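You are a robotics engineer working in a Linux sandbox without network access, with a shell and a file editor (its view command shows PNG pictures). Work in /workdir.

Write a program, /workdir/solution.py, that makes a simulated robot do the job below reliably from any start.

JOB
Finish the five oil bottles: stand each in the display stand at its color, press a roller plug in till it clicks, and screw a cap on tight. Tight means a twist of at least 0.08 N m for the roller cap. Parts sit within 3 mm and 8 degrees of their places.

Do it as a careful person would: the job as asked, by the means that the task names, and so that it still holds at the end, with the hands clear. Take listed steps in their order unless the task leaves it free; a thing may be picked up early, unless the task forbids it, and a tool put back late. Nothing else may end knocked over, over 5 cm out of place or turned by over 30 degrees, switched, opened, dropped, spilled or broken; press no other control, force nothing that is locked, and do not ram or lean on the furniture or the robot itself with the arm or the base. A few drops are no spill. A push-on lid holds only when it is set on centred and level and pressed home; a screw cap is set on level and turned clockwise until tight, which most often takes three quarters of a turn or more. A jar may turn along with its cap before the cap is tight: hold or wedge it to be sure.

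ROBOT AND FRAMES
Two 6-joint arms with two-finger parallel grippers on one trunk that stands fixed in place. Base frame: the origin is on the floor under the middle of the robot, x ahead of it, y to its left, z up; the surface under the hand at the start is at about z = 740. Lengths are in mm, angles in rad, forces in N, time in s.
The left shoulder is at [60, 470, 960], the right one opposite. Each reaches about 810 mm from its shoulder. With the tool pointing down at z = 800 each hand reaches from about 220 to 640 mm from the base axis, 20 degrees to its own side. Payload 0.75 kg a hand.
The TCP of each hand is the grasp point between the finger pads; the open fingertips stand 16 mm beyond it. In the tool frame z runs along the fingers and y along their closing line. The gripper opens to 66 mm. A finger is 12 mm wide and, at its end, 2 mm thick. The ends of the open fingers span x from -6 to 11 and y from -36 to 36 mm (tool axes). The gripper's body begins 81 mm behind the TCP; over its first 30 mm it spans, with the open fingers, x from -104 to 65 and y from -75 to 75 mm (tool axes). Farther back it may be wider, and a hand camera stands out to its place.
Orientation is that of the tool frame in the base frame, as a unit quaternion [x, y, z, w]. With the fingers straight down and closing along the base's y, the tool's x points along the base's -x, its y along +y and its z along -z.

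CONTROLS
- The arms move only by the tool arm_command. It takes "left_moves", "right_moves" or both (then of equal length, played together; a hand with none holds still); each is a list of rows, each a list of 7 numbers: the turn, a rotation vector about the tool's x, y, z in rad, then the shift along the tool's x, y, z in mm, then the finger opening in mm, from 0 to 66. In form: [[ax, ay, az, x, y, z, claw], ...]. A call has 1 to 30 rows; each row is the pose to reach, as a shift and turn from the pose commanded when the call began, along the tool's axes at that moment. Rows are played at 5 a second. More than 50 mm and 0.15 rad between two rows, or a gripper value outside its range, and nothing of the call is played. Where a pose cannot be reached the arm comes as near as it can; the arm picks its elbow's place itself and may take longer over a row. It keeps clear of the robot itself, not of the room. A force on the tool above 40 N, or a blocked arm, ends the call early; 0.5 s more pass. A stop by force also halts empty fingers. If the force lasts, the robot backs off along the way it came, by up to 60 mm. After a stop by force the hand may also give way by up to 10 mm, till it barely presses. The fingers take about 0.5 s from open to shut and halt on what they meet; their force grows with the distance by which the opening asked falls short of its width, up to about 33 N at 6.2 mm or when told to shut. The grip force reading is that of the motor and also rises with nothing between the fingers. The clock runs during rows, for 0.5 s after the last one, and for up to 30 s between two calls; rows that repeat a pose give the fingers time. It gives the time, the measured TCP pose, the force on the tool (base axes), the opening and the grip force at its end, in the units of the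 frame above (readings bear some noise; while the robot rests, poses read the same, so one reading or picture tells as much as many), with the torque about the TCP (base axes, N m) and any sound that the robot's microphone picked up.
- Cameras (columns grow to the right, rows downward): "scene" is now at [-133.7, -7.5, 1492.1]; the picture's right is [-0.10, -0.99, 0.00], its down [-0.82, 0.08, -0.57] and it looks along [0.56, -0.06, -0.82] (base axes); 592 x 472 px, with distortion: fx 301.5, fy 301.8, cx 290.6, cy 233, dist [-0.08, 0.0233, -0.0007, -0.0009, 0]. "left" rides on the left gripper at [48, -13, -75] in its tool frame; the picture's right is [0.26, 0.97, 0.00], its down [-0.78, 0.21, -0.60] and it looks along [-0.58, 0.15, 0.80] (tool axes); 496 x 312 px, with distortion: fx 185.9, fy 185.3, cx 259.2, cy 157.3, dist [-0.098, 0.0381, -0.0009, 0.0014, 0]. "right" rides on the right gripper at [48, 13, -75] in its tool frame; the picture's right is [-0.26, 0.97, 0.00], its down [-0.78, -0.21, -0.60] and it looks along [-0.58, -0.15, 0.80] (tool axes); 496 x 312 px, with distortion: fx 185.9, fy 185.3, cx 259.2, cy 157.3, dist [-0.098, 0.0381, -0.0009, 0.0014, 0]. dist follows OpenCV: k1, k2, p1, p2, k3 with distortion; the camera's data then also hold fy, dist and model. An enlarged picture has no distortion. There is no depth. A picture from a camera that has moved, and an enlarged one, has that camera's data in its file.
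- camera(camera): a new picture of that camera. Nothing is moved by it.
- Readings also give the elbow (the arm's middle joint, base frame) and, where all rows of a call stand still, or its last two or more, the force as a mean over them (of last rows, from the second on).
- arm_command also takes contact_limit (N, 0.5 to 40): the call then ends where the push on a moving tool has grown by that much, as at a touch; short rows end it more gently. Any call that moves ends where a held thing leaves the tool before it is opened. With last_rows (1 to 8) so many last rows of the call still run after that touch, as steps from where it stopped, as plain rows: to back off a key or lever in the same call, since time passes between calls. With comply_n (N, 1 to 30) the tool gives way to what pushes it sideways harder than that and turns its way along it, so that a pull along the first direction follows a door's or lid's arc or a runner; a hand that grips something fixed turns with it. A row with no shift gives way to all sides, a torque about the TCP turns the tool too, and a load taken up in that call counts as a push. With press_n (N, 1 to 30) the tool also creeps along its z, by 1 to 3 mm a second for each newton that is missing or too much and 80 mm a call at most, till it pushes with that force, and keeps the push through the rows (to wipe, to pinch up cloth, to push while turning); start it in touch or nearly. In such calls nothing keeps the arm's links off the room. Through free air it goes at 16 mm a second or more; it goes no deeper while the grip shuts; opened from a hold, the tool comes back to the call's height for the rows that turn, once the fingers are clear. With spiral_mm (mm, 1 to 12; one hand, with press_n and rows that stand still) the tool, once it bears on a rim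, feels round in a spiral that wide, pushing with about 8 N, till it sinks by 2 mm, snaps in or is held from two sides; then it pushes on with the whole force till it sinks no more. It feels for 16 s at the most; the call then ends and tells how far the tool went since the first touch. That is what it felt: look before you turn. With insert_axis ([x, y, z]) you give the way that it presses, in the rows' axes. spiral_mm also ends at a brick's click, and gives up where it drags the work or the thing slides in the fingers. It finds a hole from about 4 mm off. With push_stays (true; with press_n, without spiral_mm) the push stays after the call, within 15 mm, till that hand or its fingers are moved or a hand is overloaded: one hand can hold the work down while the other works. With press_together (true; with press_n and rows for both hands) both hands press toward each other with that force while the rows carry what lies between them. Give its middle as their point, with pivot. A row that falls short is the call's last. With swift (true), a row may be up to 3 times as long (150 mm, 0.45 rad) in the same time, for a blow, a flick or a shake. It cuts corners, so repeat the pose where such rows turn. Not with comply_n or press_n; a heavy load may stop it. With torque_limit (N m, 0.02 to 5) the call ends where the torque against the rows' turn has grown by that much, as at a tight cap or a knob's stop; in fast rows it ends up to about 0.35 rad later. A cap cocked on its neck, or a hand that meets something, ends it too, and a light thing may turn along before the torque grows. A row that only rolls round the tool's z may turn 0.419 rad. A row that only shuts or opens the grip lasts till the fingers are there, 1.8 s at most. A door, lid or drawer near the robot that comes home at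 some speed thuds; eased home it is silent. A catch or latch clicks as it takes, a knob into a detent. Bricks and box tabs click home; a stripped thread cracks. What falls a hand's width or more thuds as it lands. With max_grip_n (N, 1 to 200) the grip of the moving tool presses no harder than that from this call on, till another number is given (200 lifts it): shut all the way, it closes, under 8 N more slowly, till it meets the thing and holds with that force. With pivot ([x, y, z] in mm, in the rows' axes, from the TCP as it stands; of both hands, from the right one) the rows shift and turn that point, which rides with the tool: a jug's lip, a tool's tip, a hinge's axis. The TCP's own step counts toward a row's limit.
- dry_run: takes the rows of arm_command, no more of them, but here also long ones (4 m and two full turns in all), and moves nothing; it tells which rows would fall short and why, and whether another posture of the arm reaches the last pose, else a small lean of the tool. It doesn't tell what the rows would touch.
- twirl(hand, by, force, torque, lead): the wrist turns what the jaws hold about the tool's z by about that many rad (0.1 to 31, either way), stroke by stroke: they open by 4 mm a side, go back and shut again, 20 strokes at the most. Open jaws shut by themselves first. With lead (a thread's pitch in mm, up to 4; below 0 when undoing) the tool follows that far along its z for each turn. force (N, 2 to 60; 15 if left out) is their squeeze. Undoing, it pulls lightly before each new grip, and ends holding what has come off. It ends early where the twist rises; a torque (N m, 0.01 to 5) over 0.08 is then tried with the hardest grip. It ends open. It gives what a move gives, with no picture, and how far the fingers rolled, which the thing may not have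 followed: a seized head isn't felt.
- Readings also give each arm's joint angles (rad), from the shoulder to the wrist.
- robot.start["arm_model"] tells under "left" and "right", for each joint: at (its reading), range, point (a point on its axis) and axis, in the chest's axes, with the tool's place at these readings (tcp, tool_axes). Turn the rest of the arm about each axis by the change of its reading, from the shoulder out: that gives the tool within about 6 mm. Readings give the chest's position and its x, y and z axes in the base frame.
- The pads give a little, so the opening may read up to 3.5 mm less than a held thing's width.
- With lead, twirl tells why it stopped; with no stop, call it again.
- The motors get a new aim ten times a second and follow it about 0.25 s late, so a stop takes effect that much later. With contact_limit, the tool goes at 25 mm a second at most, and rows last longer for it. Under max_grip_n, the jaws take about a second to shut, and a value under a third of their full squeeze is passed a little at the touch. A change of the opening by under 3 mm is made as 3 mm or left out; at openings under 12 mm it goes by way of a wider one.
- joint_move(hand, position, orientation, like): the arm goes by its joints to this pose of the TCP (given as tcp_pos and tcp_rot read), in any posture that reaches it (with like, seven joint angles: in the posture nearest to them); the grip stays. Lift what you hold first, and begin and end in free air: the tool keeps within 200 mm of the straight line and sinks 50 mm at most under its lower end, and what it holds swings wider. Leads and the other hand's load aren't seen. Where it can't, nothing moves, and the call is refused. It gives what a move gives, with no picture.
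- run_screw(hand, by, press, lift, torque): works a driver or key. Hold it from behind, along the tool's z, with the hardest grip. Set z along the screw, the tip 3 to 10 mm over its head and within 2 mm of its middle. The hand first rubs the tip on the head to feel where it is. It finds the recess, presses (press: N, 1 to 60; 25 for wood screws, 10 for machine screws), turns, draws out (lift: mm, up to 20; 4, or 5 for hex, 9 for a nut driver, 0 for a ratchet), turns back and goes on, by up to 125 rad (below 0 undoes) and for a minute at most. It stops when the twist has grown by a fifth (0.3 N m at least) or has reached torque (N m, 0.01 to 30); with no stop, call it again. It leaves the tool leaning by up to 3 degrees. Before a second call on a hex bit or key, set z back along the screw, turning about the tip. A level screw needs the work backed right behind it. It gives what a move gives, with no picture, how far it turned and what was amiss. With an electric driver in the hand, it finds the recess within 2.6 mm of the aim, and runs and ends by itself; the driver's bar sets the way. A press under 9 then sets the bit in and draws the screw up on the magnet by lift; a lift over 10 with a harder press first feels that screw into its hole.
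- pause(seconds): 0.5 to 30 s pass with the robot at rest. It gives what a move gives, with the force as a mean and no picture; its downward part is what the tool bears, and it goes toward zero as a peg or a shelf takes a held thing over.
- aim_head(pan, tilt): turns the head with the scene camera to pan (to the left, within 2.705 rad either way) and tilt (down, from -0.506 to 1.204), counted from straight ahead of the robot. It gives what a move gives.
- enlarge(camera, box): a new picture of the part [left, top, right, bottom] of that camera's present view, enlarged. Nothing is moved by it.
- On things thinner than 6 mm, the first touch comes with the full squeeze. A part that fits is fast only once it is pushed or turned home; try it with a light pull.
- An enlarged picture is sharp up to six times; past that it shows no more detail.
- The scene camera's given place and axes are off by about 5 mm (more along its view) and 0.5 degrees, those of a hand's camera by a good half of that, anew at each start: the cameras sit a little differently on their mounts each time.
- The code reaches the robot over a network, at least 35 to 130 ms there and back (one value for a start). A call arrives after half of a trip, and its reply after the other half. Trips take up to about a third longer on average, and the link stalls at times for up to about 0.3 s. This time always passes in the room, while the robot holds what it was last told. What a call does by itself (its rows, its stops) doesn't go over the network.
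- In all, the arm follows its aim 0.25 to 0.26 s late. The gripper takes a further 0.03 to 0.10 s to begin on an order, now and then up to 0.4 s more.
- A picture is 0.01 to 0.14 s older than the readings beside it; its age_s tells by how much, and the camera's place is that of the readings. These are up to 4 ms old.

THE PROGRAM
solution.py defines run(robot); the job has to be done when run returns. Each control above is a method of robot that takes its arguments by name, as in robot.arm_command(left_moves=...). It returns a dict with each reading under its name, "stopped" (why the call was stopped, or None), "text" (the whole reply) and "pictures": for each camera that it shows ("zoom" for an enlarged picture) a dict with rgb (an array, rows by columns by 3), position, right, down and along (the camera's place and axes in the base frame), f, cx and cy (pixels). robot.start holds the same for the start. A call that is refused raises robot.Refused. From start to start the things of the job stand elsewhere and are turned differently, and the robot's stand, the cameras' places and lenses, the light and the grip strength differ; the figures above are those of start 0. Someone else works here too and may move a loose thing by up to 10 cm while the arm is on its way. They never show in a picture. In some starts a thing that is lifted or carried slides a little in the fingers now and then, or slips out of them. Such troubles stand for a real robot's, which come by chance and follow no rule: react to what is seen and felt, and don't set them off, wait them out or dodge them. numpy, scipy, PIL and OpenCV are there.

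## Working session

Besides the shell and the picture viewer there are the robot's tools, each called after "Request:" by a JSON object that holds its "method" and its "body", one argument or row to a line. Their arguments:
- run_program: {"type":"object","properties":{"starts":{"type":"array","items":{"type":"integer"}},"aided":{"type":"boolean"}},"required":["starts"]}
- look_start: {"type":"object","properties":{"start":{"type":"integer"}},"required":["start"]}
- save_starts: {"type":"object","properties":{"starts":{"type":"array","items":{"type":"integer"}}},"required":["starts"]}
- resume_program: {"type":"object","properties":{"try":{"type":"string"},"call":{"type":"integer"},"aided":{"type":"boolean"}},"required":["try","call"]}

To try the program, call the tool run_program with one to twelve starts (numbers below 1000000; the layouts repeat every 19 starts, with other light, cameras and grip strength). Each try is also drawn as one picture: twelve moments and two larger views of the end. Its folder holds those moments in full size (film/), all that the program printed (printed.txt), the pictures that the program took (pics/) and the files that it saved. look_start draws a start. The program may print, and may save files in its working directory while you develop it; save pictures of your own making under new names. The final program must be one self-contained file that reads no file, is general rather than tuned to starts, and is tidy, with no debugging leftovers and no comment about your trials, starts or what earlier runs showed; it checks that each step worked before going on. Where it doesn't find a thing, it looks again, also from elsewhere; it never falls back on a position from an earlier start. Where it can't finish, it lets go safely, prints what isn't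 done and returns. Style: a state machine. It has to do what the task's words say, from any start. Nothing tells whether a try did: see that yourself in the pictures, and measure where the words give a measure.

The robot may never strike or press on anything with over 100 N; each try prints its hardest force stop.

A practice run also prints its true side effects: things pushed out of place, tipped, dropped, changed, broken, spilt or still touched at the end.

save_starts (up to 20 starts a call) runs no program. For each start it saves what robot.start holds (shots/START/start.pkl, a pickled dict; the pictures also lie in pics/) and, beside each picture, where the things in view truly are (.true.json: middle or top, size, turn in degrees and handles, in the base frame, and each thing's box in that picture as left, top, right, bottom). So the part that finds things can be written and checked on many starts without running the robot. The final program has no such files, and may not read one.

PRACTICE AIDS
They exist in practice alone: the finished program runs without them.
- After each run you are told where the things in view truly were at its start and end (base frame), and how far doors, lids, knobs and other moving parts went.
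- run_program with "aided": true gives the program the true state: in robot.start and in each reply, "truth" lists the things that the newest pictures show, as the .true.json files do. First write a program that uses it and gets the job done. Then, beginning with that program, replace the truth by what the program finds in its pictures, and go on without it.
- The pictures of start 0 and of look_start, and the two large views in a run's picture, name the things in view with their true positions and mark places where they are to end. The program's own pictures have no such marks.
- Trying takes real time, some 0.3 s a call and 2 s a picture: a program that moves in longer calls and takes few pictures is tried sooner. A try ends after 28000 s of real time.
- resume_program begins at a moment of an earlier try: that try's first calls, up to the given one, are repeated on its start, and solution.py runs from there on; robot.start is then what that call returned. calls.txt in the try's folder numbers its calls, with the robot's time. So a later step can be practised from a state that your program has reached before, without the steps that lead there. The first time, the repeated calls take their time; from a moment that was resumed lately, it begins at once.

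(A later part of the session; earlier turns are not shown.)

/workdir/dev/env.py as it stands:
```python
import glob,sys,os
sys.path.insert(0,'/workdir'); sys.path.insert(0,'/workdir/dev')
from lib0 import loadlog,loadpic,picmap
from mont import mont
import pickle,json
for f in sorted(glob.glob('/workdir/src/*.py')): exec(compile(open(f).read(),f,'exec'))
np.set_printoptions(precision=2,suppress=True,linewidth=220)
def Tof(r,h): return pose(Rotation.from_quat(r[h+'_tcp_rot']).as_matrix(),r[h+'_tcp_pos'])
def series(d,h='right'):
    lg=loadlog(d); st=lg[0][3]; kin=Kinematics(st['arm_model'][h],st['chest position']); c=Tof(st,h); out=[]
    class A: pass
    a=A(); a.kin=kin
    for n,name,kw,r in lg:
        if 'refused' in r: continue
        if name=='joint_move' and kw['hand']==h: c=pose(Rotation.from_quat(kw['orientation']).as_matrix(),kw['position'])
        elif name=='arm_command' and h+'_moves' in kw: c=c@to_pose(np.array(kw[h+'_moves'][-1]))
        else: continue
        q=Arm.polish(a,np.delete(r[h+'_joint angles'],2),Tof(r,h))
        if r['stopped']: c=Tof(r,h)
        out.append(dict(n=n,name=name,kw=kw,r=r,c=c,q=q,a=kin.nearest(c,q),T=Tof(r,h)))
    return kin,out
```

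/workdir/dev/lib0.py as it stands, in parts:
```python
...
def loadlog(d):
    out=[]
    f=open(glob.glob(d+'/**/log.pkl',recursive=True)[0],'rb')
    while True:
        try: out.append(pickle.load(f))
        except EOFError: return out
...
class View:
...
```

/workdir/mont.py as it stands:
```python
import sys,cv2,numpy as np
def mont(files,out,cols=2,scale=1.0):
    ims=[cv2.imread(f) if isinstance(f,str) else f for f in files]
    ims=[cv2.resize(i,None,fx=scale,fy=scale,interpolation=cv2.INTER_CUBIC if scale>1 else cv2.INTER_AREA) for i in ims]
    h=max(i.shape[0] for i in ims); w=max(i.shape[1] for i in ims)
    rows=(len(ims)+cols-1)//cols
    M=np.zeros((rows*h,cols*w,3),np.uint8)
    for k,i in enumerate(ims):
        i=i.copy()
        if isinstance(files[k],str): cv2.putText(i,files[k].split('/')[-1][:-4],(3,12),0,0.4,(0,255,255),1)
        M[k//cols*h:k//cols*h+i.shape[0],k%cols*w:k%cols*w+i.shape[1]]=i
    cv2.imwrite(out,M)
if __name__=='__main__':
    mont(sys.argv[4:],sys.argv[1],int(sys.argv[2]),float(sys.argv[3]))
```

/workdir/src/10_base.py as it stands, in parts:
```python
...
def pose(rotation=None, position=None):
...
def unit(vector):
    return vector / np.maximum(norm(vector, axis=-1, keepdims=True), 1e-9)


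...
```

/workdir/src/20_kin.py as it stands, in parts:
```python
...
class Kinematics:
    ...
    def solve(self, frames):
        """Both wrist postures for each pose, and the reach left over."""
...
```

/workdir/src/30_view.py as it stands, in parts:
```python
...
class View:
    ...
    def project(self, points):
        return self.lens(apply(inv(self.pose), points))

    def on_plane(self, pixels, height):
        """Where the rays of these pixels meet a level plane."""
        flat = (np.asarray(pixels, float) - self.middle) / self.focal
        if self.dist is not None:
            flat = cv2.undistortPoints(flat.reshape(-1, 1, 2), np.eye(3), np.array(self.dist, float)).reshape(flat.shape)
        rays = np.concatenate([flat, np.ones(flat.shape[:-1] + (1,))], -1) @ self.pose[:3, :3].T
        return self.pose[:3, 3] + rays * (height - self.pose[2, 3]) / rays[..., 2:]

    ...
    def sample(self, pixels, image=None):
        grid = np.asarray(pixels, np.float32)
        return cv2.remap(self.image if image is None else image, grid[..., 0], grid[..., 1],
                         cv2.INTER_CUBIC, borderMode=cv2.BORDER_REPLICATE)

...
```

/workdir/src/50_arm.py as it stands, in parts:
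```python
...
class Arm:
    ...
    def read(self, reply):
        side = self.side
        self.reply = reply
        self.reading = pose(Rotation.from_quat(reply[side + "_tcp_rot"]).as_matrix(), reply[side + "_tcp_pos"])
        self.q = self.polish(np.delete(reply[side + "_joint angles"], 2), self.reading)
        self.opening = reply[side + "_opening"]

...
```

Request:
{"method": "run_program", "body": {
  "starts": [38,40,42,43,45,46,50,52],
  "aided": true
}}

```text
start 38: the program crashed; ended at 4 s after 5 calls; force stops 0; side effects: none; picture: runs/028_start38/film.png
truly, at the start (base frame, mm): lavender blend bottle middle [355.0, 134.0, 750.0], turned -88.0 degrees; mint blend bottle middle [417.0, 336.0, 774.0], turned 144.0 degrees; rose blend bottle middle [378.0, 89.0, 774.0], turned 31.0 degrees; lemon blend bottle middle [429.0, 217.0, 783.0], turned 104.0 degrees; juniper blend bottle middle [353.0, 198.0, 750.0], turned -91.0 degrees; roller plug middle [486.0, -40.0, 756.0], turned 166.0 degrees; roller cap middle [537.0, -185.0, 765.0], turned 0.0 degrees; roller plug middle [371.0, -102.0, 747.0], turned 89.0 degrees; roller cap middle [537.0, -235.0, 765.0], turned 0.0 degrees; roller plug middle [486.0, -163.0, 756.0], turned -125.0 degrees; roller cap middle [523.0, -312.0, 759.0], turned -83.0 degrees; roller plug middle [412.0, -210.0, 756.0], turned -76.0 degrees; roller cap middle [659.0, -132.0, 759.0], turned 64.0 degrees; roller plug middle [411.0, -276.0, 756.0], turned 136.0 degrees; roller cap middle [661.0, -201.0, 759.0], turned 35.0 degrees; bottling board middle [537.0, -10.0, 752.0], turned -90.0 degrees
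truly, at the end (base frame, mm): lavender blend bottle middle [355.0, 134.0, 750.0], turned -88.0 degrees; mint blend bottle middle [417.0, 336.0, 774.0], turned 144.0 degrees; rose blend bottle middle [378.0, 89.0, 774.0], turned 31.0 degrees; lemon blend bottle middle [429.0, 217.0, 783.0], turned 104.0 degrees; juniper blend bottle middle [353.0, 198.0, 750.0], turned -91.0 degrees; roller plug middle [486.0, -40.0, 756.0], turned 166.0 degrees; roller cap middle [537.0, -185.0, 765.0], turned 0.0 degrees; roller plug middle [371.0, -102.0, 747.0], turned 89.0 degrees; roller cap middle [537.0, -235.0, 765.0], turned 0.0 degrees; roller cap middle [523.0, -312.0, 759.0], turned -83.0 degrees; roller plug middle [412.0, -210.0, 756.0], turned -76.0 degrees; roller cap middle [659.0, -132.0, 759.0], turned 64.0 degrees; roller plug middle [411.0, -276.0, 756.0], turned 136.0 degrees; roller cap middle [661.0, -201.0, 759.0], turned 35.0 degrees
Traceback (most recent call last):
  File "solution.py", line 707, in run
    c=np.r_[[t for t in r['truth'] if 'board' in t['name']][0]['centre'][:2],749]
            ~~~~~~~~~~~~~~~~~~~~~~~~~~~~~~~~~~~~~~~~~~~~~~~^^^
IndexError: list index out of range

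start 40: the program ran to its end; ended at 57 s after 55 calls; force stops 0; side effects: none; picture: runs/028_start40/film.png
truly, at the start (base frame, mm): lavender blend bottle middle [348.0, 19.0, 783.0], turned 5.0 degrees; mint blend bottle middle [230.0, 207.0, 774.0], turned -147.0 degrees; rose blend bottle middle [269.0, -32.0, 783.0], turned 52.0 degrees; lemon blend bottle middle [212.0, 155.0, 750.0], turned 82.0 degrees; juniper blend bottle middle [235.0, 93.0, 774.0], turned 151.0 degrees; roller plug middle [309.0, -163.0, 756.0], turned 20.0 degrees; roller cap middle [366.0, -227.0, 759.0], turned 8.0 degrees; roller plug middle [333.0, -230.0, 756.0], turned -76.0 degrees; roller cap middle [412.0, -348.0, 759.0], turned -77.0 degrees; roller plug middle [253.0, -315.0, 756.0], turned -39.0 degrees; roller cap middle [387.0, -385.0, 765.0], turned 0.0 degrees; roller cap middle [462.0, -263.0, 759.0], turned 123.0 degrees; roller plug middle [253.0, -409.0, 756.0], turned -5.0 degrees; roller cap middle [457.0, -335.0, 765.0], turned 0.0 degrees; display stand middle [432.0, -110.0, 763.0], turned -90.0 degrees; bottling board middle [387.0, -110.0, 752.0], turned -90.0 degrees
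truly, at the end (base frame, mm): lavender blend bottle middle [348.0, 19.0, 783.0], turned 5.0 degrees; mint blend bottle middle [230.0, 207.0, 774.0], turned -147.0 degrees; rose blend bottle middle [269.0, -32.0, 783.0], turned 52.0 degrees; lemon blend bottle middle [212.0, 155.0, 750.0], turned 82.0 degrees; juniper blend bottle middle [235.0, 93.0, 774.0], turned 151.0 degrees; roller plug middle [309.0, -163.0, 756.0], turned 20.0 degrees; roller cap middle [366.0, -227.0, 759.0], turned 8.0 degrees; roller plug middle [333.0, -230.0, 756.0], turned -76.0 degrees; roller cap middle [412.0, -348.0, 759.0], turned -77.0 degrees; roller plug middle [253.0, -315.0, 756.0], turned -39.0 degrees; roller cap middle [387.0, -385.0, 765.0], turned 0.0 degrees; roller plug middle [216.0, -361.0, 747.0], turned -135.0 degrees; roller cap middle [462.0, -263.0, 759.0], turned 123.0 degrees; roller plug middle [253.0, -409.0, 756.0], turned -5.0 degrees; roller cap middle [457.0, -335.0, 765.0], turned 0.0 degrees; bottling board middle [387.0, -110.0, 752.0], turned -90.0 degrees

start 42: the program ran to its end; ended at 54 s after 55 calls; force stops 0; side effects: none; picture: runs/028_start42/film.png
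truly, at the start (base frame, mm): lavender blend bottle middle [228.0, 36.0, 783.0], turned -177.0 degrees; mint blend bottle middle [253.0, 245.0, 750.0], turned -179.0 degrees; rose blend bottle middle [235.0, -29.0, 783.0], turned -35.0 degrees; lemon blend bottle middle [312.0, 117.0, 783.0], turned 106.0 degrees; juniper blend bottle middle [200.0, 100.0, 783.0], turned 15.0 degrees; roller plug middle [224.0, -180.0, 756.0], turned -18.0 degrees; roller cap middle [337.0, -285.0, 765.0], turned 0.0 degrees; roller plug middle [313.0, -239.0, 756.0], turned 88.0 degrees; roller cap middle [337.0, -335.0, 765.0], turned 0.0 degrees; roller cap middle [337.0, -385.0, 765.0], turned 0.0 degrees; roller plug middle [287.0, -367.0, 756.0], turned -146.0 degrees; roller cap middle [450.0, -250.0, 759.0], turned 155.0 degrees; roller plug middle [242.0, -462.0, 747.0], turned 8.0 degrees; roller cap middle [494.0, -333.0, 751.0], turned 86.0 degrees; display stand middle [382.0, -110.0, 763.0], turned -90.0 degrees; bottling board middle [337.0, -110.0, 752.0], turned -90.0 degrees
truly, at the end (base frame, mm): lavender blend bottle middle [228.0, 36.0, 783.0], turned -177.0 degrees; mint blend bottle middle [253.0, 245.0, 750.0], turned -179.0 degrees; rose blend bottle middle [235.0, -29.0, 783.0], turned -35.0 degrees; lemon blend bottle middle [312.0, 117.0, 783.0], turned 106.0 degrees; juniper blend bottle middle [200.0, 100.0, 783.0], turned 15.0 degrees; roller plug middle [224.0, -180.0, 756.0], turned -18.0 degrees; roller cap middle [337.0, -285.0, 765.0], turned 0.0 degrees; roller plug middle [313.0, -239.0, 756.0], turned 88.0 degrees; roller cap middle [337.0, -335.0, 765.0], turned 0.0 degrees; roller plug middle [252.0, -290.0, 765.0], turned 0.0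 degrees; roller cap middle [337.0, -385.0, 765.0], turned 0.0 degrees; roller plug middle [287.0, -367.0, 756.0], turned -146.0 degrees; roller cap middle [450.0, -250.0, 759.0], turned 155.0 degrees; roller plug middle [242.0, -462.0, 747.0], turned 8.0 degrees; roller cap middle [494.0, -333.0, 751.0], turned 86.0 degrees; display stand middle [382.0, -110.0, 763.0], turned -90.0 degrees

start 43: the program ran to its end; ended at 55 s after 55 calls; force stops 0; side effects: none; picture: runs/028_start43/film.png
truly, at the start (base frame, mm): lavender blend bottle middle [219.0, 2.0, 774.0], turned -140.0 degrees; mint blend bottle middle [318.0, 179.0, 774.0], turned 138.0 degrees; rose blend bottle middle [286.0, -127.0, 783.0], turned 116.0 degrees; lemon blend bottle middle [230.0, 80.0, 774.0], turned 90.0 degrees; juniper blend bottle middle [269.0, 27.0, 783.0], turned -121.0 degrees; roller cap middle [342.0, -344.0, 759.0], turned 134.0 degrees; roller plug middle [229.0, -235.0, 747.0], turned 174.0 degrees; roller cap middle [348.0, -399.0, 759.0], turned -72.0 degrees; roller cap middle [363.0, -445.0, 759.0], turned -56.0 degrees; roller cap middle [427.0, -330.0, 759.0], turned -22.0 degrees; roller plug middle [268.0, -464.0, 756.0], turned -35.0 degrees; roller cap middle [517.0, -368.0, 759.0], turned 155.0 degrees; display stand middle [432.0, -160.0, 763.0], turned -90.0 degrees; bottling board middle [387.0, -160.0, 752.0], turned -90.0 degrees
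truly, at the end (base frame, mm): lavender blend bottle middle [219.0, 2.0, 774.0], turned -140.0 degrees; mint blend bottle middle [318.0, 179.0, 774.0], turned 138.0 degrees; rose blend bottle middle [286.0, -127.0, 783.0], turned 116.0 degrees; lemon blend bottle middle [230.0, 80.0, 774.0], turned 90.0 degrees; juniper blend bottle middle [269.0, 27.0, 783.0], turned -121.0 degrees; roller plug middle [279.0, -216.0, 756.0], turned -81.0 degrees; roller cap middle [342.0, -344.0, 759.0], turned 134.0 degrees; roller plug middle [229.0, -235.0, 747.0], turned 174.0 degrees; roller cap middle [348.0, -399.0, 759.0], turned -72.0 degrees; roller cap middle [363.0, -445.0, 759.0], turned -56.0 degrees; roller plug middle [266.0, -365.0, 756.0], turned 135.0 degrees; roller cap middle [427.0, -330.0, 759.0], turned -22.0 degrees; roller plug middle [268.0, -464.0, 756.0], turned -35.0 degrees; roller cap middle [517.0, -368.0, 759.0], turned 155.0 degrees; bottling board middle [387.0, -160.0, 752.0], turned -90.0 degrees; display stand middle [432.0, -160.0, 763.0], turned -90.0 degrees

start 45: the program ran to its end; ended at 51 s after 55 calls; force stops 0; side effects: none; picture: runs/028_start45/film.png
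truly, at the start (base frame, mm): lavender blend bottle middle [329.0, 29.0, 783.0], turned -143.0 degrees; mint blend bottle middle [332.0, 206.0, 783.0], turned 156.0 degrees; rose blend bottle middle [308.0, -59.0, 783.0], turned -33.0 degrees; lemon blend bottle middle [259.0, 116.0, 750.0], turned 90.0 degrees; juniper blend bottle middle [367.0, 69.0, 787.0], turned 36.0 degrees; roller plug middle [311.0, -150.0, 756.0], turned -94.0 degrees; roller cap middle [406.0, -235.0, 759.0], turned 23.0 degrees; roller plug middle [308.0, -253.0, 756.0], turned -151.0 degrees; roller cap middle [390.0, -361.0, 759.0], turned 12.0 degrees; roller plug middle [352.0, -290.0, 765.0], turned 0.0 degrees; roller cap middle [391.0, -409.0, 759.0], turned -151.0 degrees; roller plug middle [329.0, -393.0, 756.0], turned -5.0 degrees; roller cap middle [472.0, -285.0, 759.0], turned 112.0 degrees; roller plug middle [349.0, -445.0, 747.0], turned 174.0 degrees; roller cap middle [468.0, -338.0, 759.0], turned -53.0 degrees; bottling board middle [437.0, -110.0, 752.0], turned -90.0 degrees
truly, at the end (base frame, mm): lavender blend bottle middle [329.0, 29.0, 783.0], turned -143.0 degrees; mint blend bottle middle [332.0, 206.0, 783.0], turned 156.0 degrees; rose blend bottle middle [308.0, -59.0, 783.0], turned -33.0 degrees; lemon blend bottle middle [259.0, 116.0, 750.0], turned 90.0 degrees; juniper blend bottle middle [367.0, 69.0, 787.0], turned 36.0 degrees; roller plug middle [311.0, -150.0, 756.0], turned -94.0 degrees; roller cap middle [406.0, -235.0, 759.0], turned 23.0 degrees; roller plug middle [308.0, -253.0, 756.0], turned -151.0 degrees; roller cap middle [390.0, -361.0, 759.0], turned 12.0 degrees; roller plug middle [352.0, -290.0, 765.0], turned 0.0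 degrees; roller cap middle [391.0, -409.0, 759.0], turned -151.0 degrees; roller plug middle [329.0, -393.0, 756.0], turned -5.0 degrees; roller cap middle [472.0, -285.0, 759.0], turned 112.0 degrees; roller plug middle [349.0, -445.0, 747.0], turned 174.0 degrees; roller cap middle [468.0, -338.0, 759.0], turned -53.0 degrees; bottling board middle [437.0, -110.0, 752.0], turned -90.0 degrees

start 46: the program ran to its end; ended at 53 s after 55 calls; force stops 0; side effects: none; picture: runs/028_start46/film.png
truly, at the start (base frame, mm): lavender blend bottle middle [369.0, 2.0, 783.0], turned -84.0 degrees; mint blend bottle middle [373.0, 178.0, 783.0], turned -92.0 degrees; rose blend bottle middle [331.0, -23.0, 774.0], turned 147.0 degrees; lemon blend bottle middle [355.0, 114.0, 783.0], turned -4.0 degrees; juniper blend bottle middle [302.0, 77.0, 750.0], turned -90.0 degrees; roller plug middle [402.0, -200.0, 765.0], turned 0.0 degrees; roller cap middle [479.0, -262.0, 759.0], turned 154.0 degrees; roller plug middle [335.0, -239.0, 747.0], turned -7.0 degrees; roller cap middle [434.0, -326.0, 759.0], turned -179.0 degrees; roller plug middle [402.0, -290.0, 765.0], turned 0.0 degrees; roller cap middle [493.0, -458.0, 750.0], turned 6.0 degrees; roller plug middle [356.0, -353.0, 756.0], turned -126.0 degrees; roller cap middle [557.0, -285.0, 765.0], turned 0.0 degrees; roller plug middle [318.0, -374.0, 747.0], turned -176.0 degrees; roller cap middle [517.0, -324.0, 759.0], turned -83.0 degrees; bottling board middle [487.0, -110.0, 752.0], turned -90.0 degrees
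truly, at the end (base frame, mm): lavender blend bottle middle [369.0, 2.0, 783.0], turned -84.0 degrees; mint blend bottle middle [373.0, 178.0, 783.0], turned -92.0 degrees; rose blend bottle middle [331.0, -23.0, 774.0], turned 147.0 degrees; lemon blend bottle middle [355.0, 114.0, 783.0], turned -4.0 degrees; juniper blend bottle middle [302.0, 77.0, 750.0], turned -90.0 degrees; roller plug middle [402.0, -200.0, 765.0], turned 0.0 degrees; roller cap middle [479.0, -262.0, 759.0], turned 154.0 degrees; roller plug middle [335.0, -239.0, 747.0], turned -7.0 degrees; roller cap middle [434.0, -326.0, 759.0], turned -179.0 degrees; roller plug middle [402.0, -290.0, 765.0], turned 0.0 degrees; roller cap middle [493.0, -458.0, 750.0], turned 6.0 degrees; roller plug middle [356.0, -353.0, 756.0], turned -126.0 degrees; roller cap middle [557.0, -285.0, 765.0], turned 0.0 degrees; roller plug middle [318.0, -374.0, 747.0], turned -176.0 degrees; roller cap middle [517.0, -324.0, 759.0], turned -83.0 degrees; bottling board middle [487.0, -110.0, 752.0], turned -90.0 degrees

start 50: the program ran to its end; ended at 52 s after 55 calls; force stops 0; side effects: none; picture: runs/028_start50/film.png
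truly, at the start (base frame, mm): lavender blend bottle middle [386.0, -65.0, 783.0], turned -128.0 degrees; mint blend bottle middle [372.0, 199.0, 750.0], turned 179.0 degrees; rose blend bottle middle [384.0, -106.0, 783.0], turned 21.0 degrees; lemon blend bottle middle [371.0, 121.0, 783.0], turned 63.0 degrees; juniper blend bottle middle [451.0, -11.0, 783.0], turned 175.0 degrees; roller plug middle [369.0, -216.0, 756.0], turned 14.0 degrees; roller cap middle [500.0, -313.0, 759.0], turned 36.0 degrees; roller plug middle [324.0, -299.0, 747.0], turned -126.0 degrees; roller cap middle [510.0, -378.0, 759.0], turned 100.0 degrees; roller plug middle [425.0, -318.0, 756.0], turned -8.0 degrees; roller cap middle [495.0, -420.0, 759.0], turned -27.0 degrees; roller plug middle [430.0, -380.0, 756.0], turned 146.0 degrees; roller cap middle [596.0, -311.0, 759.0], turned 55.0 degrees; roller plug middle [431.0, -412.0, 756.0], turned -136.0 degrees; roller cap middle [599.0, -374.0, 759.0], turned -66.0 degrees; bottling board middle [487.0, -160.0, 752.0], turned -90.0 degrees
truly, at the end (base frame, mm): lavender blend bottle middle [386.0, -65.0, 783.0], turned -128.0 degrees; mint blend bottle middle [372.0, 199.0, 750.0], turned 179.0 degrees; rose blend bottle middle [384.0, -106.0, 783.0], turned 21.0 degrees; lemon blend bottle middle [371.0, 121.0, 783.0], turned 63.0 degrees; juniper blend bottle middle [451.0, -11.0, 783.0], turned 175.0 degrees; roller plug middle [369.0, -216.0, 756.0], turned 14.0 degrees; roller cap middle [500.0, -313.0, 759.0], turned 36.0 degrees; roller plug middle [324.0, -299.0, 747.0], turned -126.0 degrees; roller cap middle [510.0, -378.0, 759.0], turned 100.0 degrees; roller plug middle [425.0, -318.0, 756.0], turned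 -8.0 degrees; roller cap middle [495.0, -420.0, 759.0], turned -27.0 degrees; roller plug middle [430.0, -380.0, 756.0], turned 146.0 degrees; roller cap middle [596.0, -311.0, 759.0], turned 55.0 degrees; roller plug middle [431.0, -412.0, 756.0], turned -136.0 degrees; roller cap middle [599.0, -374.0, 759.0], turned -66.0 degrees; bottling board middle [487.0, -160.0, 752.0], turned -90.0 degrees

start 52: the program crashed; ended at 4 s after 5 calls; force stops 0; side effects: none; picture: runs/028_start52/film.png
truly, at the start (base frame, mm): lavender blend bottle middle [423.0, 75.0, 783.0], turned 24.0 degrees; mint blend bottle middle [480.0, 251.0, 783.0], turned -81.0 degrees; rose blend bottle middle [420.0, -27.0, 783.0], turned -114.0 degrees; lemon blend bottle middle [383.0, 151.0, 774.0], turned 166.0 degrees; juniper blend bottle middle [424.0, 112.0, 783.0], turned 104.0 degrees; roller plug middle [463.0, -99.0, 756.0], turned -51.0 degrees; roller cap middle [537.0, -235.0, 765.0], turned 0.0 degrees; roller plug middle [372.0, -156.0, 747.0], turned 112.0 degrees; roller cap middle [498.0, -283.0, 759.0], turned 132.0 degrees; roller plug middle [409.0, -237.0, 756.0], turned 67.0 degrees; roller cap middle [525.0, -414.0, 750.0], turned -157.0 degrees; roller plug middle [403.0, -269.0, 756.0], turned 1.0 degrees; roller cap middle [607.0, -235.0, 765.0], turned 0.0 degrees; roller plug middle [359.0, -339.0, 747.0], turned -168.0 degrees; roller cap middle [599.0, -274.0, 759.0], turned 50.0 degrees; bottling board middle [537.0, -60.0, 752.0], turned -90.0 degrees
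truly, at the end (base frame, mm): lavender blend bottle middle [423.0, 75.0, 783.0], turned 24.0 degrees; mint blend bottle middle [480.0, 251.0, 783.0], turned -81.0 degrees; rose blend bottle middle [420.0, -27.0, 783.0], turned -114.0 degrees; lemon blend bottle middle [383.0, 151.0, 774.0], turned 166.0 degrees; juniper blend bottle middle [424.0, 112.0, 783.0], turned 104.0 degrees; roller plug middle [463.0, -99.0, 756.0], turned -51.0 degrees; roller cap middle [537.0, -235.0, 765.0], turned 0.0 degrees; roller plug middle [372.0, -156.0, 747.0], turned 112.0 degrees; roller cap middle [498.0, -283.0, 759.0], turned 132.0 degrees; roller plug middle [409.0, -237.0, 756.0], turned 67.0 degrees; roller cap middle [525.0, -414.0, 750.0], turned -157.0 degrees; roller plug middle [403.0, -269.0, 756.0], turned 1.0 degrees; roller cap middle [607.0, -235.0, 765.0], turned 0.0 degrees; roller plug middle [359.0, -339.0, 747.0], turned -168.0 degrees; roller cap middle [599.0, -274.0, 759.0], turned 50.0 degrees
Traceback (most recent call last):
  File "solution.py", line 707, in run
    c=np.r_[[t for t in r['truth'] if 'board' in t['name']][0]['centre'][:2],749]
            ~~~~~~~~~~~~~~~~~~~~~~~~~~~~~~~~~~~~~~~~~~~~~~~^^^
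IndexError: list index out of range
```

```bash
cd /workdir; cat runs/028*/out.txt; ls runs/028_start38/pics | head -12
```

```text
[ 0.03 -0.07  0.03  0.48 -0.38  2.27] 7
[-0.02  0.02  0.11  0.25 -0.46  0.34] 7
[ 0.5   0.14 -0.2  -2.27  0.3  -5.94] 7
[ 0.26 -0.07 -0.23 -0.13  1.77 -3.75] 7
[-0.13 -0.12  0.28  0.37 -0.31  0.27] 7
[ 0.62 -0.11  0.54 -1.14 -0.15  0.86] 7
[-0.71 -0.29  0.15  2.78 -0.89  0.12] 7
[-0.06  0.05 -0.23  0.47 -0.16  1.59] 7
[ 0.44  0.16 -0.16 -1.65 -0.93 -2.12] 7
[ 0.32 -0.55  0.19 -0.86 -3.4   4.78] 7
[ 0.71  0.58 -1.01 -2.75  1.27  3.16] 7
[-0.31 -0.23  0.14  0.23  1.27  1.81] 7
000_left.json
000_left.png
000_right.json
000_right.png
000_scene.json
000_scene.png
001_left.json
001_left.png
002_right.json
002_right.png
005_scene.json
005_scene.png
```

```bash
cd /workdir && python3 mont.py /tmp/m.png 3 0.8 runs/028_start{40,42,43,45,46,52}/pics/005_scene.png; python3 mont.py /tmp/m2.png 3 0.9 runs/028_start46/pics/0{09,10,11,06,07,08}_zoom.png
```

```text
[ WARN:0@0.007] global loadsave.cpp:275 findDecoder imread_('runs/028_start40/pics/005_scene.png'): can't open/read file: check file path/integrity
Traceback (most recent call last):
  File "/workdir/mont.py", line 14, in <module>
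    mont(sys.argv[4:],sys.argv[1],int(sys.argv[2]),float(sys.argv[3]))
    ~~~~^^^^^^^^^^^^^^^^^^^^^^^^^^^^^^^^^^^^^^^^^^^^^^^^^^^^^^^^^^^^^^
  File "/workdir/mont.py", line 4, in mont
    ims=[cv2.resize(i,None,fx=scale,fy=scale,interpolation=cv2.INTER_CUBIC if scale>1 else cv2.INTER_AREA) for i in ims]
         ~~~~~~~~~~^^^^^^^^^^^^^^^^^^^^^^^^^^^^^^^^^^^^^^^^^^^^^^^^^^^^^^^^^^^^^^^^^^^^^^^^^^^^^^^^^^^^^^^
cv2.error: OpenCV(4.12.0) /io/opencv/modules/imgproc/src/resize.cpp:4208: error: (-215:Assertion failed) !ssize.empty() in function 'resize'
```

View /tmp/m.png

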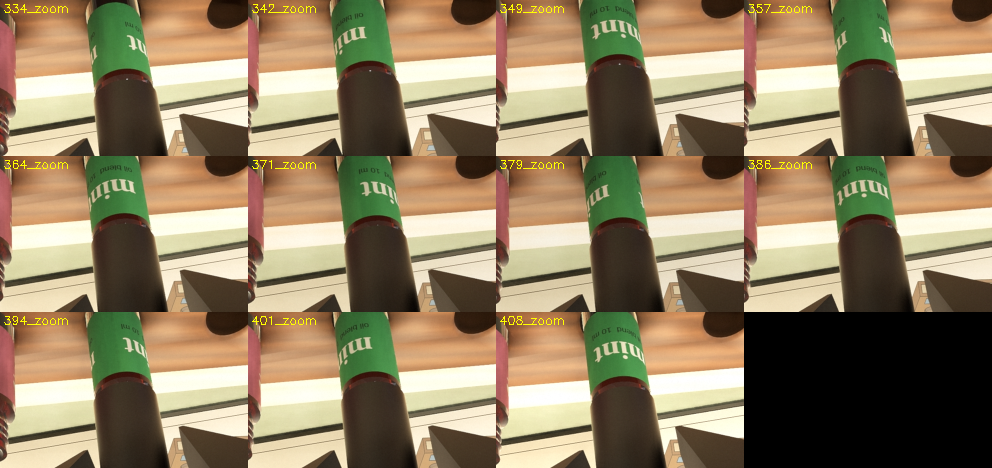

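View /tmp/m2.png

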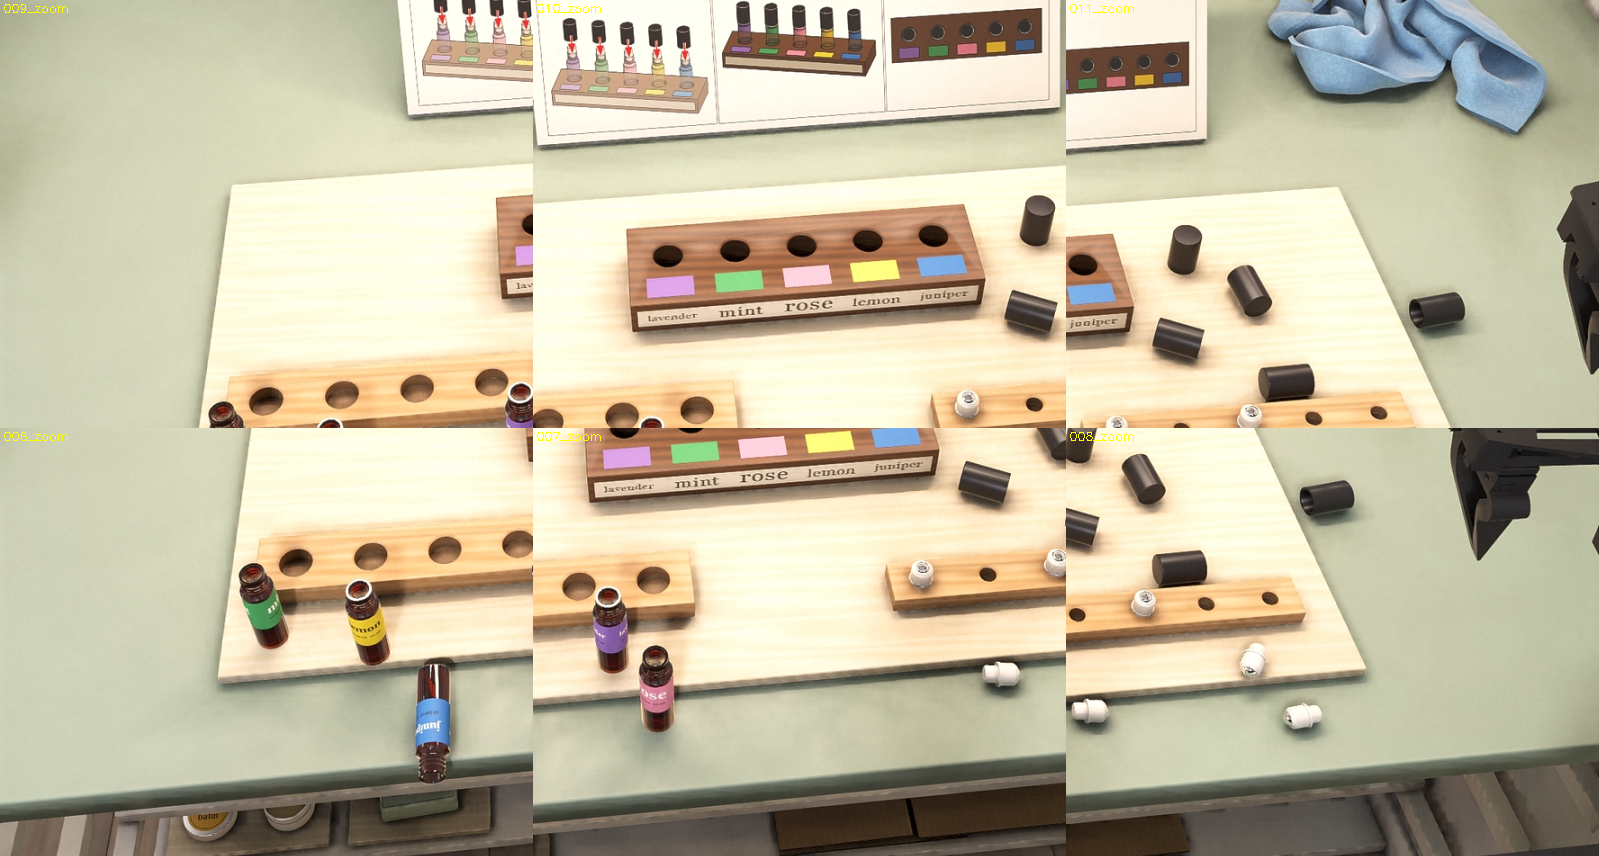

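```bash
cd /workdir && ls runs/028_start40/pics | tr '\n' ' '; python3 mont.py /tmp/m.png 3 0.75 shots/{2,5,9,12,15,17}/pics/000_scene.png; python3 mont.py /tmp/m2.png 3 0.9 runs/028_start{40,42,43,45,50}/pics/008_zoom.png runs/028_start38/pics/005_scene.png
```

```text
000_left.json 000_left.png 000_right.json 000_right.png 000_scene.json 000_scene.png 001_left.json 001_left.png 002_right.json 002_right.png 006_scene.json 006_scene.png 007_zoom.json 007_zoom.png 008_zoom.json 008_zoom.png 009_zoom.json 009_zoom.png 010_zoom.json 010_zoom.png 011_zoom.json 011_zoom.png 012_zoom.json 012_zoom.png 015_left.json 015_left.png 019_left.json 019_left.png 023_left.json 023_left.png 026_left.json 026_left.png 030_left.json 030_left.png 033_left.json 033_left.png 037_left.json 037_left.png 042_right.json 042_right.png 045_right.json 045_right.png 049_right.json 049_right.png 052_right.json 052_right.png 056_right.json 056_right.png 059_right.json 059_right.png 063_right.json 063_right.png 
```

View /tmp/m.png

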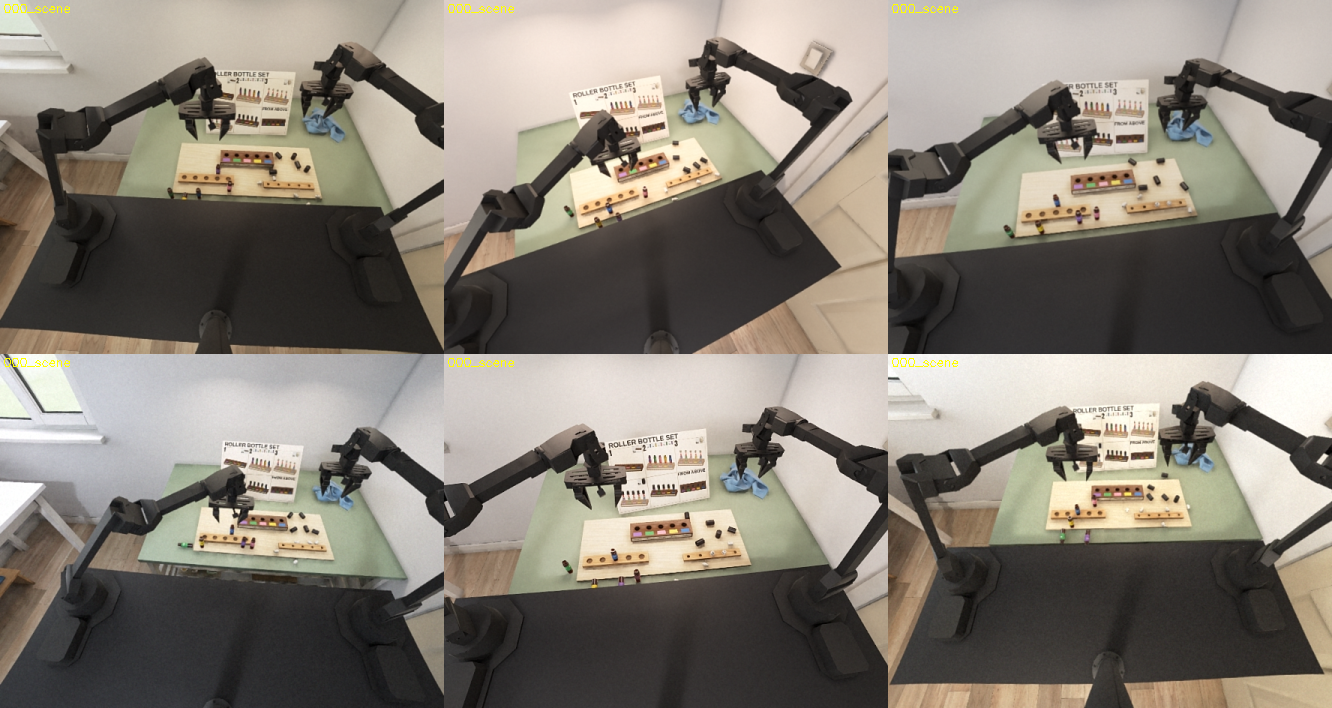

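View /tmp/m2.png

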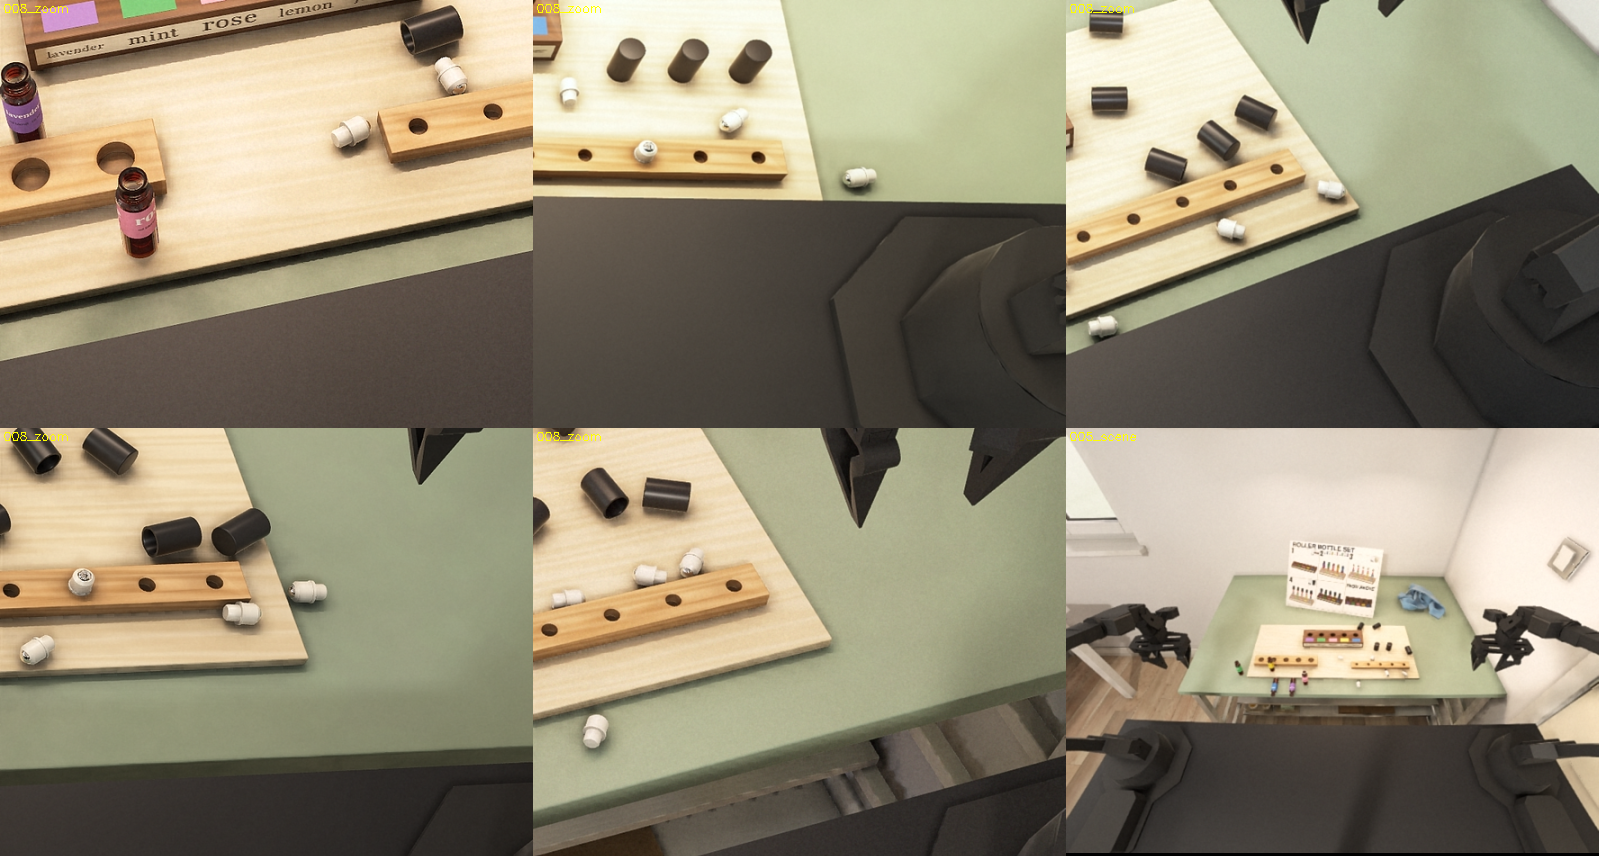

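```bash
cd /workdir && cat dev/lib0.py | head -40; cat > /tmp/a.py <<'E'
exec(open('/workdir/dev/env.py').read())
def tri(obs):
    A=np.zeros((3,3));b=np.zeros(3)
    for v,p in obs:
        c=v.pose[:3,3]; d=unit(v.on_plane(np.array([p],float),0)[0]-c); M=np.eye(3)-np.outer(d,d); A+=M;b+=M@c
    return np.linalg.solve(A,b)
V=lambda s:View(pickle.load(open(f'/workdir/shots/{s}/start.pkl','rb'))['pictures']['scene'])
print(tri([(V(5),(424,227)),(V(2),(508,276)),(V(17),(499,249)),(V(15),((828-444)/.75,(565-354)/.75))]))
# top views
ims=[]
for s,c in ((12,(487,-160)),(0,(537,-10)),(9,None),(17,None)):
    v=V(s)
    t=[x for k in('scene','left','right') for x in json.load(open(f'/workdir/shots/{s}/pics/000_{k}.true.json'))['things'] if 'board' in x['name'] or 'stand' in x['name']][0]
    c=np.array(t['centre'][:2])-([45,0] if 'stand' in t['name'] else 0)
    X,Y=np.meshgrid(np.arange(700,-300,-2.5),np.arange(900,-900,-2.5),indexing='ij')
    im=v.sample(v.project(np.dstack([X+c[0],Y+c[1],X*0+740]))).clip(0,255).astype(np.uint8)[...,::-1].copy()
    im[::40]//=2; im[:,::40]//=2; ims.append(im)
mont(ims,'/tmp/m.png',2)
for d in sorted(glob.glob('/workdir/runs/028*')):
    o={}
    for n,name,kw,r in loadlog(d):
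        for t in r.get('truth',[]):
            if not any(k in t['name'] for k in('blend','roller','stand')): o[t['name']]=(t['centre'],t['size'],t['yaw'])
    print(o)
print(loadlog(d)[0][3]['arm_model']['right']['range'])
E
python3 /tmp/a.py
```

```text
import numpy as np, cv2, pickle, json, glob, os
from scipy.spatial.transform import Rotation as Rot
from scipy.ndimage import map_coordinates
def T_(R=None,p=None):
    T=np.eye(4)
    if R is not None: T[:3,:3]=R
    if p is not None: T[:3,3]=p
    return T
def exp6(v): return T_(Rot.from_rotvec(v[:3]).as_matrix(),v[3:6])
def log6(T): return np.r_[Rot.from_matrix(T[:3,:3]).as_rotvec(),T[:3,3]]
inv=np.linalg.inv
def loadlog(d):
    out=[]
    f=open(glob.glob(d+'/**/log.pkl',recursive=True)[0],'rb')
    while True:
        try: out.append(pickle.load(f))
        except EOFError: return out
import functools
@functools.lru_cache(None)
def picmap(d):
    fs=sorted((f for f in glob.glob(d+'/pics/*.png') if not os.path.basename(f).startswith('000_')),key=lambda f:int(os.path.basename(f).split('_')[0]))
    ns=[n for n,name,kw,r in loadlog(d) if n>0 and r.get('pictures')]
    return dict(zip(ns,fs))
def loadpic(d,n,c=None):
    f=picmap(d)[n]
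    p=json.load(open(f[:-4]+'.json')); p['rgb']=cv2.imread(f)[:,:,::-1].copy(); return p
class View:
    def __init__(s,p):
        s.rgb=p['rgb']; s.h,s.w=s.rgb.shape[:2]
        s.f=np.array([p['f'],p.get('fy',p['f'])]); s.c=np.array([p['cx'],p['cy']]); s.dist=p.get('dist')
        R=np.array([p['right'],p['down'],p['along']]).T; u,_,vt=np.linalg.svd(R)
        s.T0=T_(u@vt,p['position']); s.T=s.T0.copy()
        s.img=s.rgb.astype(np.float32)
    def projc(s,Q):
        z=np.maximum(Q[...,2],1e-3); x=Q[...,0]/z; y=Q[...,1]/z
        if s.dist is not None:
            k1,k2,p1,p2,k3=s.dist; r2=np.minimum(x*x+y*y,9); g=1+r2*(k1+r2*(k2+r2*k3))
            x,y=x*g+2*p1*x*y+p2*(r2+2*x*x),y*g+p1*(r2+2*y*y)+2*p2*x*y
        return np.stack([x,y],-1)*s.f+s.c
    def proj(s,P,T=None):
[ 122.16 -505.42  940.23]
{'bottling board': ([537.0, -10.0, 752.0], [640.0, 280.0, 25.0], -90.0)}
{'bottling board': ([387.0, -110.0, 752.0], [640.0, 280.0, 25.0], -90.0)}
{'bottling board': ([337.0, -110.0, 752.0], [640.0, 280.0, 25.0], -90.0)}
{'bottling board': ([387.0, -160.0, 752.0], [640.0, 280.0, 25.0], -90.0), 'bottle leaflet': ([689.0, -158.0, 873.0], [420.0, 193.0, 265.0], -92.0)}
{'bottling board': ([437.0, -110.0, 752.0], [640.0, 280.0, 25.0], -90.0)}
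{'bottling board': ([487.0, -110.0, 752.0], [640.0, 280.0, 25.0], -90.0)}
{'bottling board': ([487.0, -160.0, 752.0], [640.0, 280.0, 25.0], -90.0)}
{'bottling board': ([537.0, -60.0, 752.0], [640.0, 280.0, 25.0], -90.0)}
[[-3.05433, 3.05433], [-1.81514, 1.22173], [0.0, 0.0], [0.03491, 3.10669], [-3.05433, 3.05433], [-1.8326, 2.19911], [-3.05433, 3.05433]]
```

View /tmp/m.png

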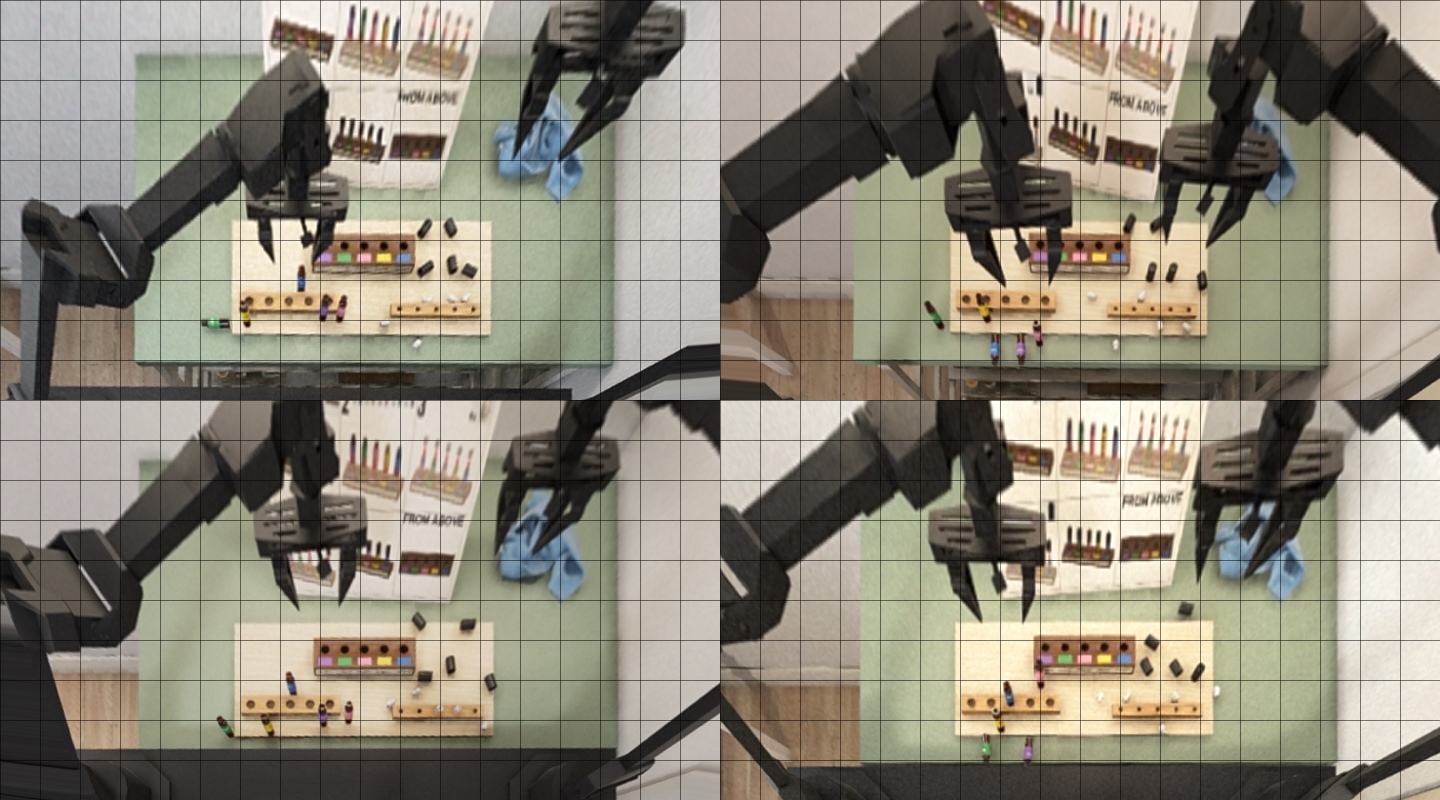

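```bash
cd /workdir && cat > /tmp/a.py <<'E'
exec(open('/workdir/dev/env.py').read())
V=lambda s:View(pickle.load(open(f'/workdir/shots/{s}/start.pkl','rb'))['pictures']['scene'])
ims=[]
for s,z in ((2,833),(17,833),(2,880),(17,880)):
    v=V(s); print(v.pose[:3,3])
    X,Y=np.meshgrid(np.arange(300,-300,-2.5),np.arange(800,-800,-2.5),indexing='ij')
    im=(255*(v.sample(v.project(np.dstack([X,Y,X*0+z])))/255).clip(0,1)**.5).astype(np.uint8)[...,::-1].copy()
    im[::40]//=2; im[:,::40]//=2
    for y in (470,-470): cv2.circle(im,(int((800-y)/2.5),int(240/2.5)),40,(0,0,255))
    ims.append(im)
mont(ims,'/tmp/m.png',2)
E
python3 /tmp/a.py; python3 mont.py /tmp/m2.png 4 0.7 $(ls runs/028_start42/pics/0[1-9]?_{left,right}.png | sed -n '1p;2p;3p;6p;8p;9p;10p;13p') runs/028_start42/film/*{03,07}*.png; ls runs/028_start42/film
```

```text
[-135.2    3.6 1490.1]
[-138.3   -1.6 1486.7]
[-135.2    3.6 1490.1]
[-138.3   -1.6 1486.7]
00_0s.png
01_4s.png
02_10s.png
03_16s.png
04_22s.png
05_27s.png
06_27s.png
07_33s.png
08_39s.png
09_45s.png
10_51s.png
11_54s.png
```

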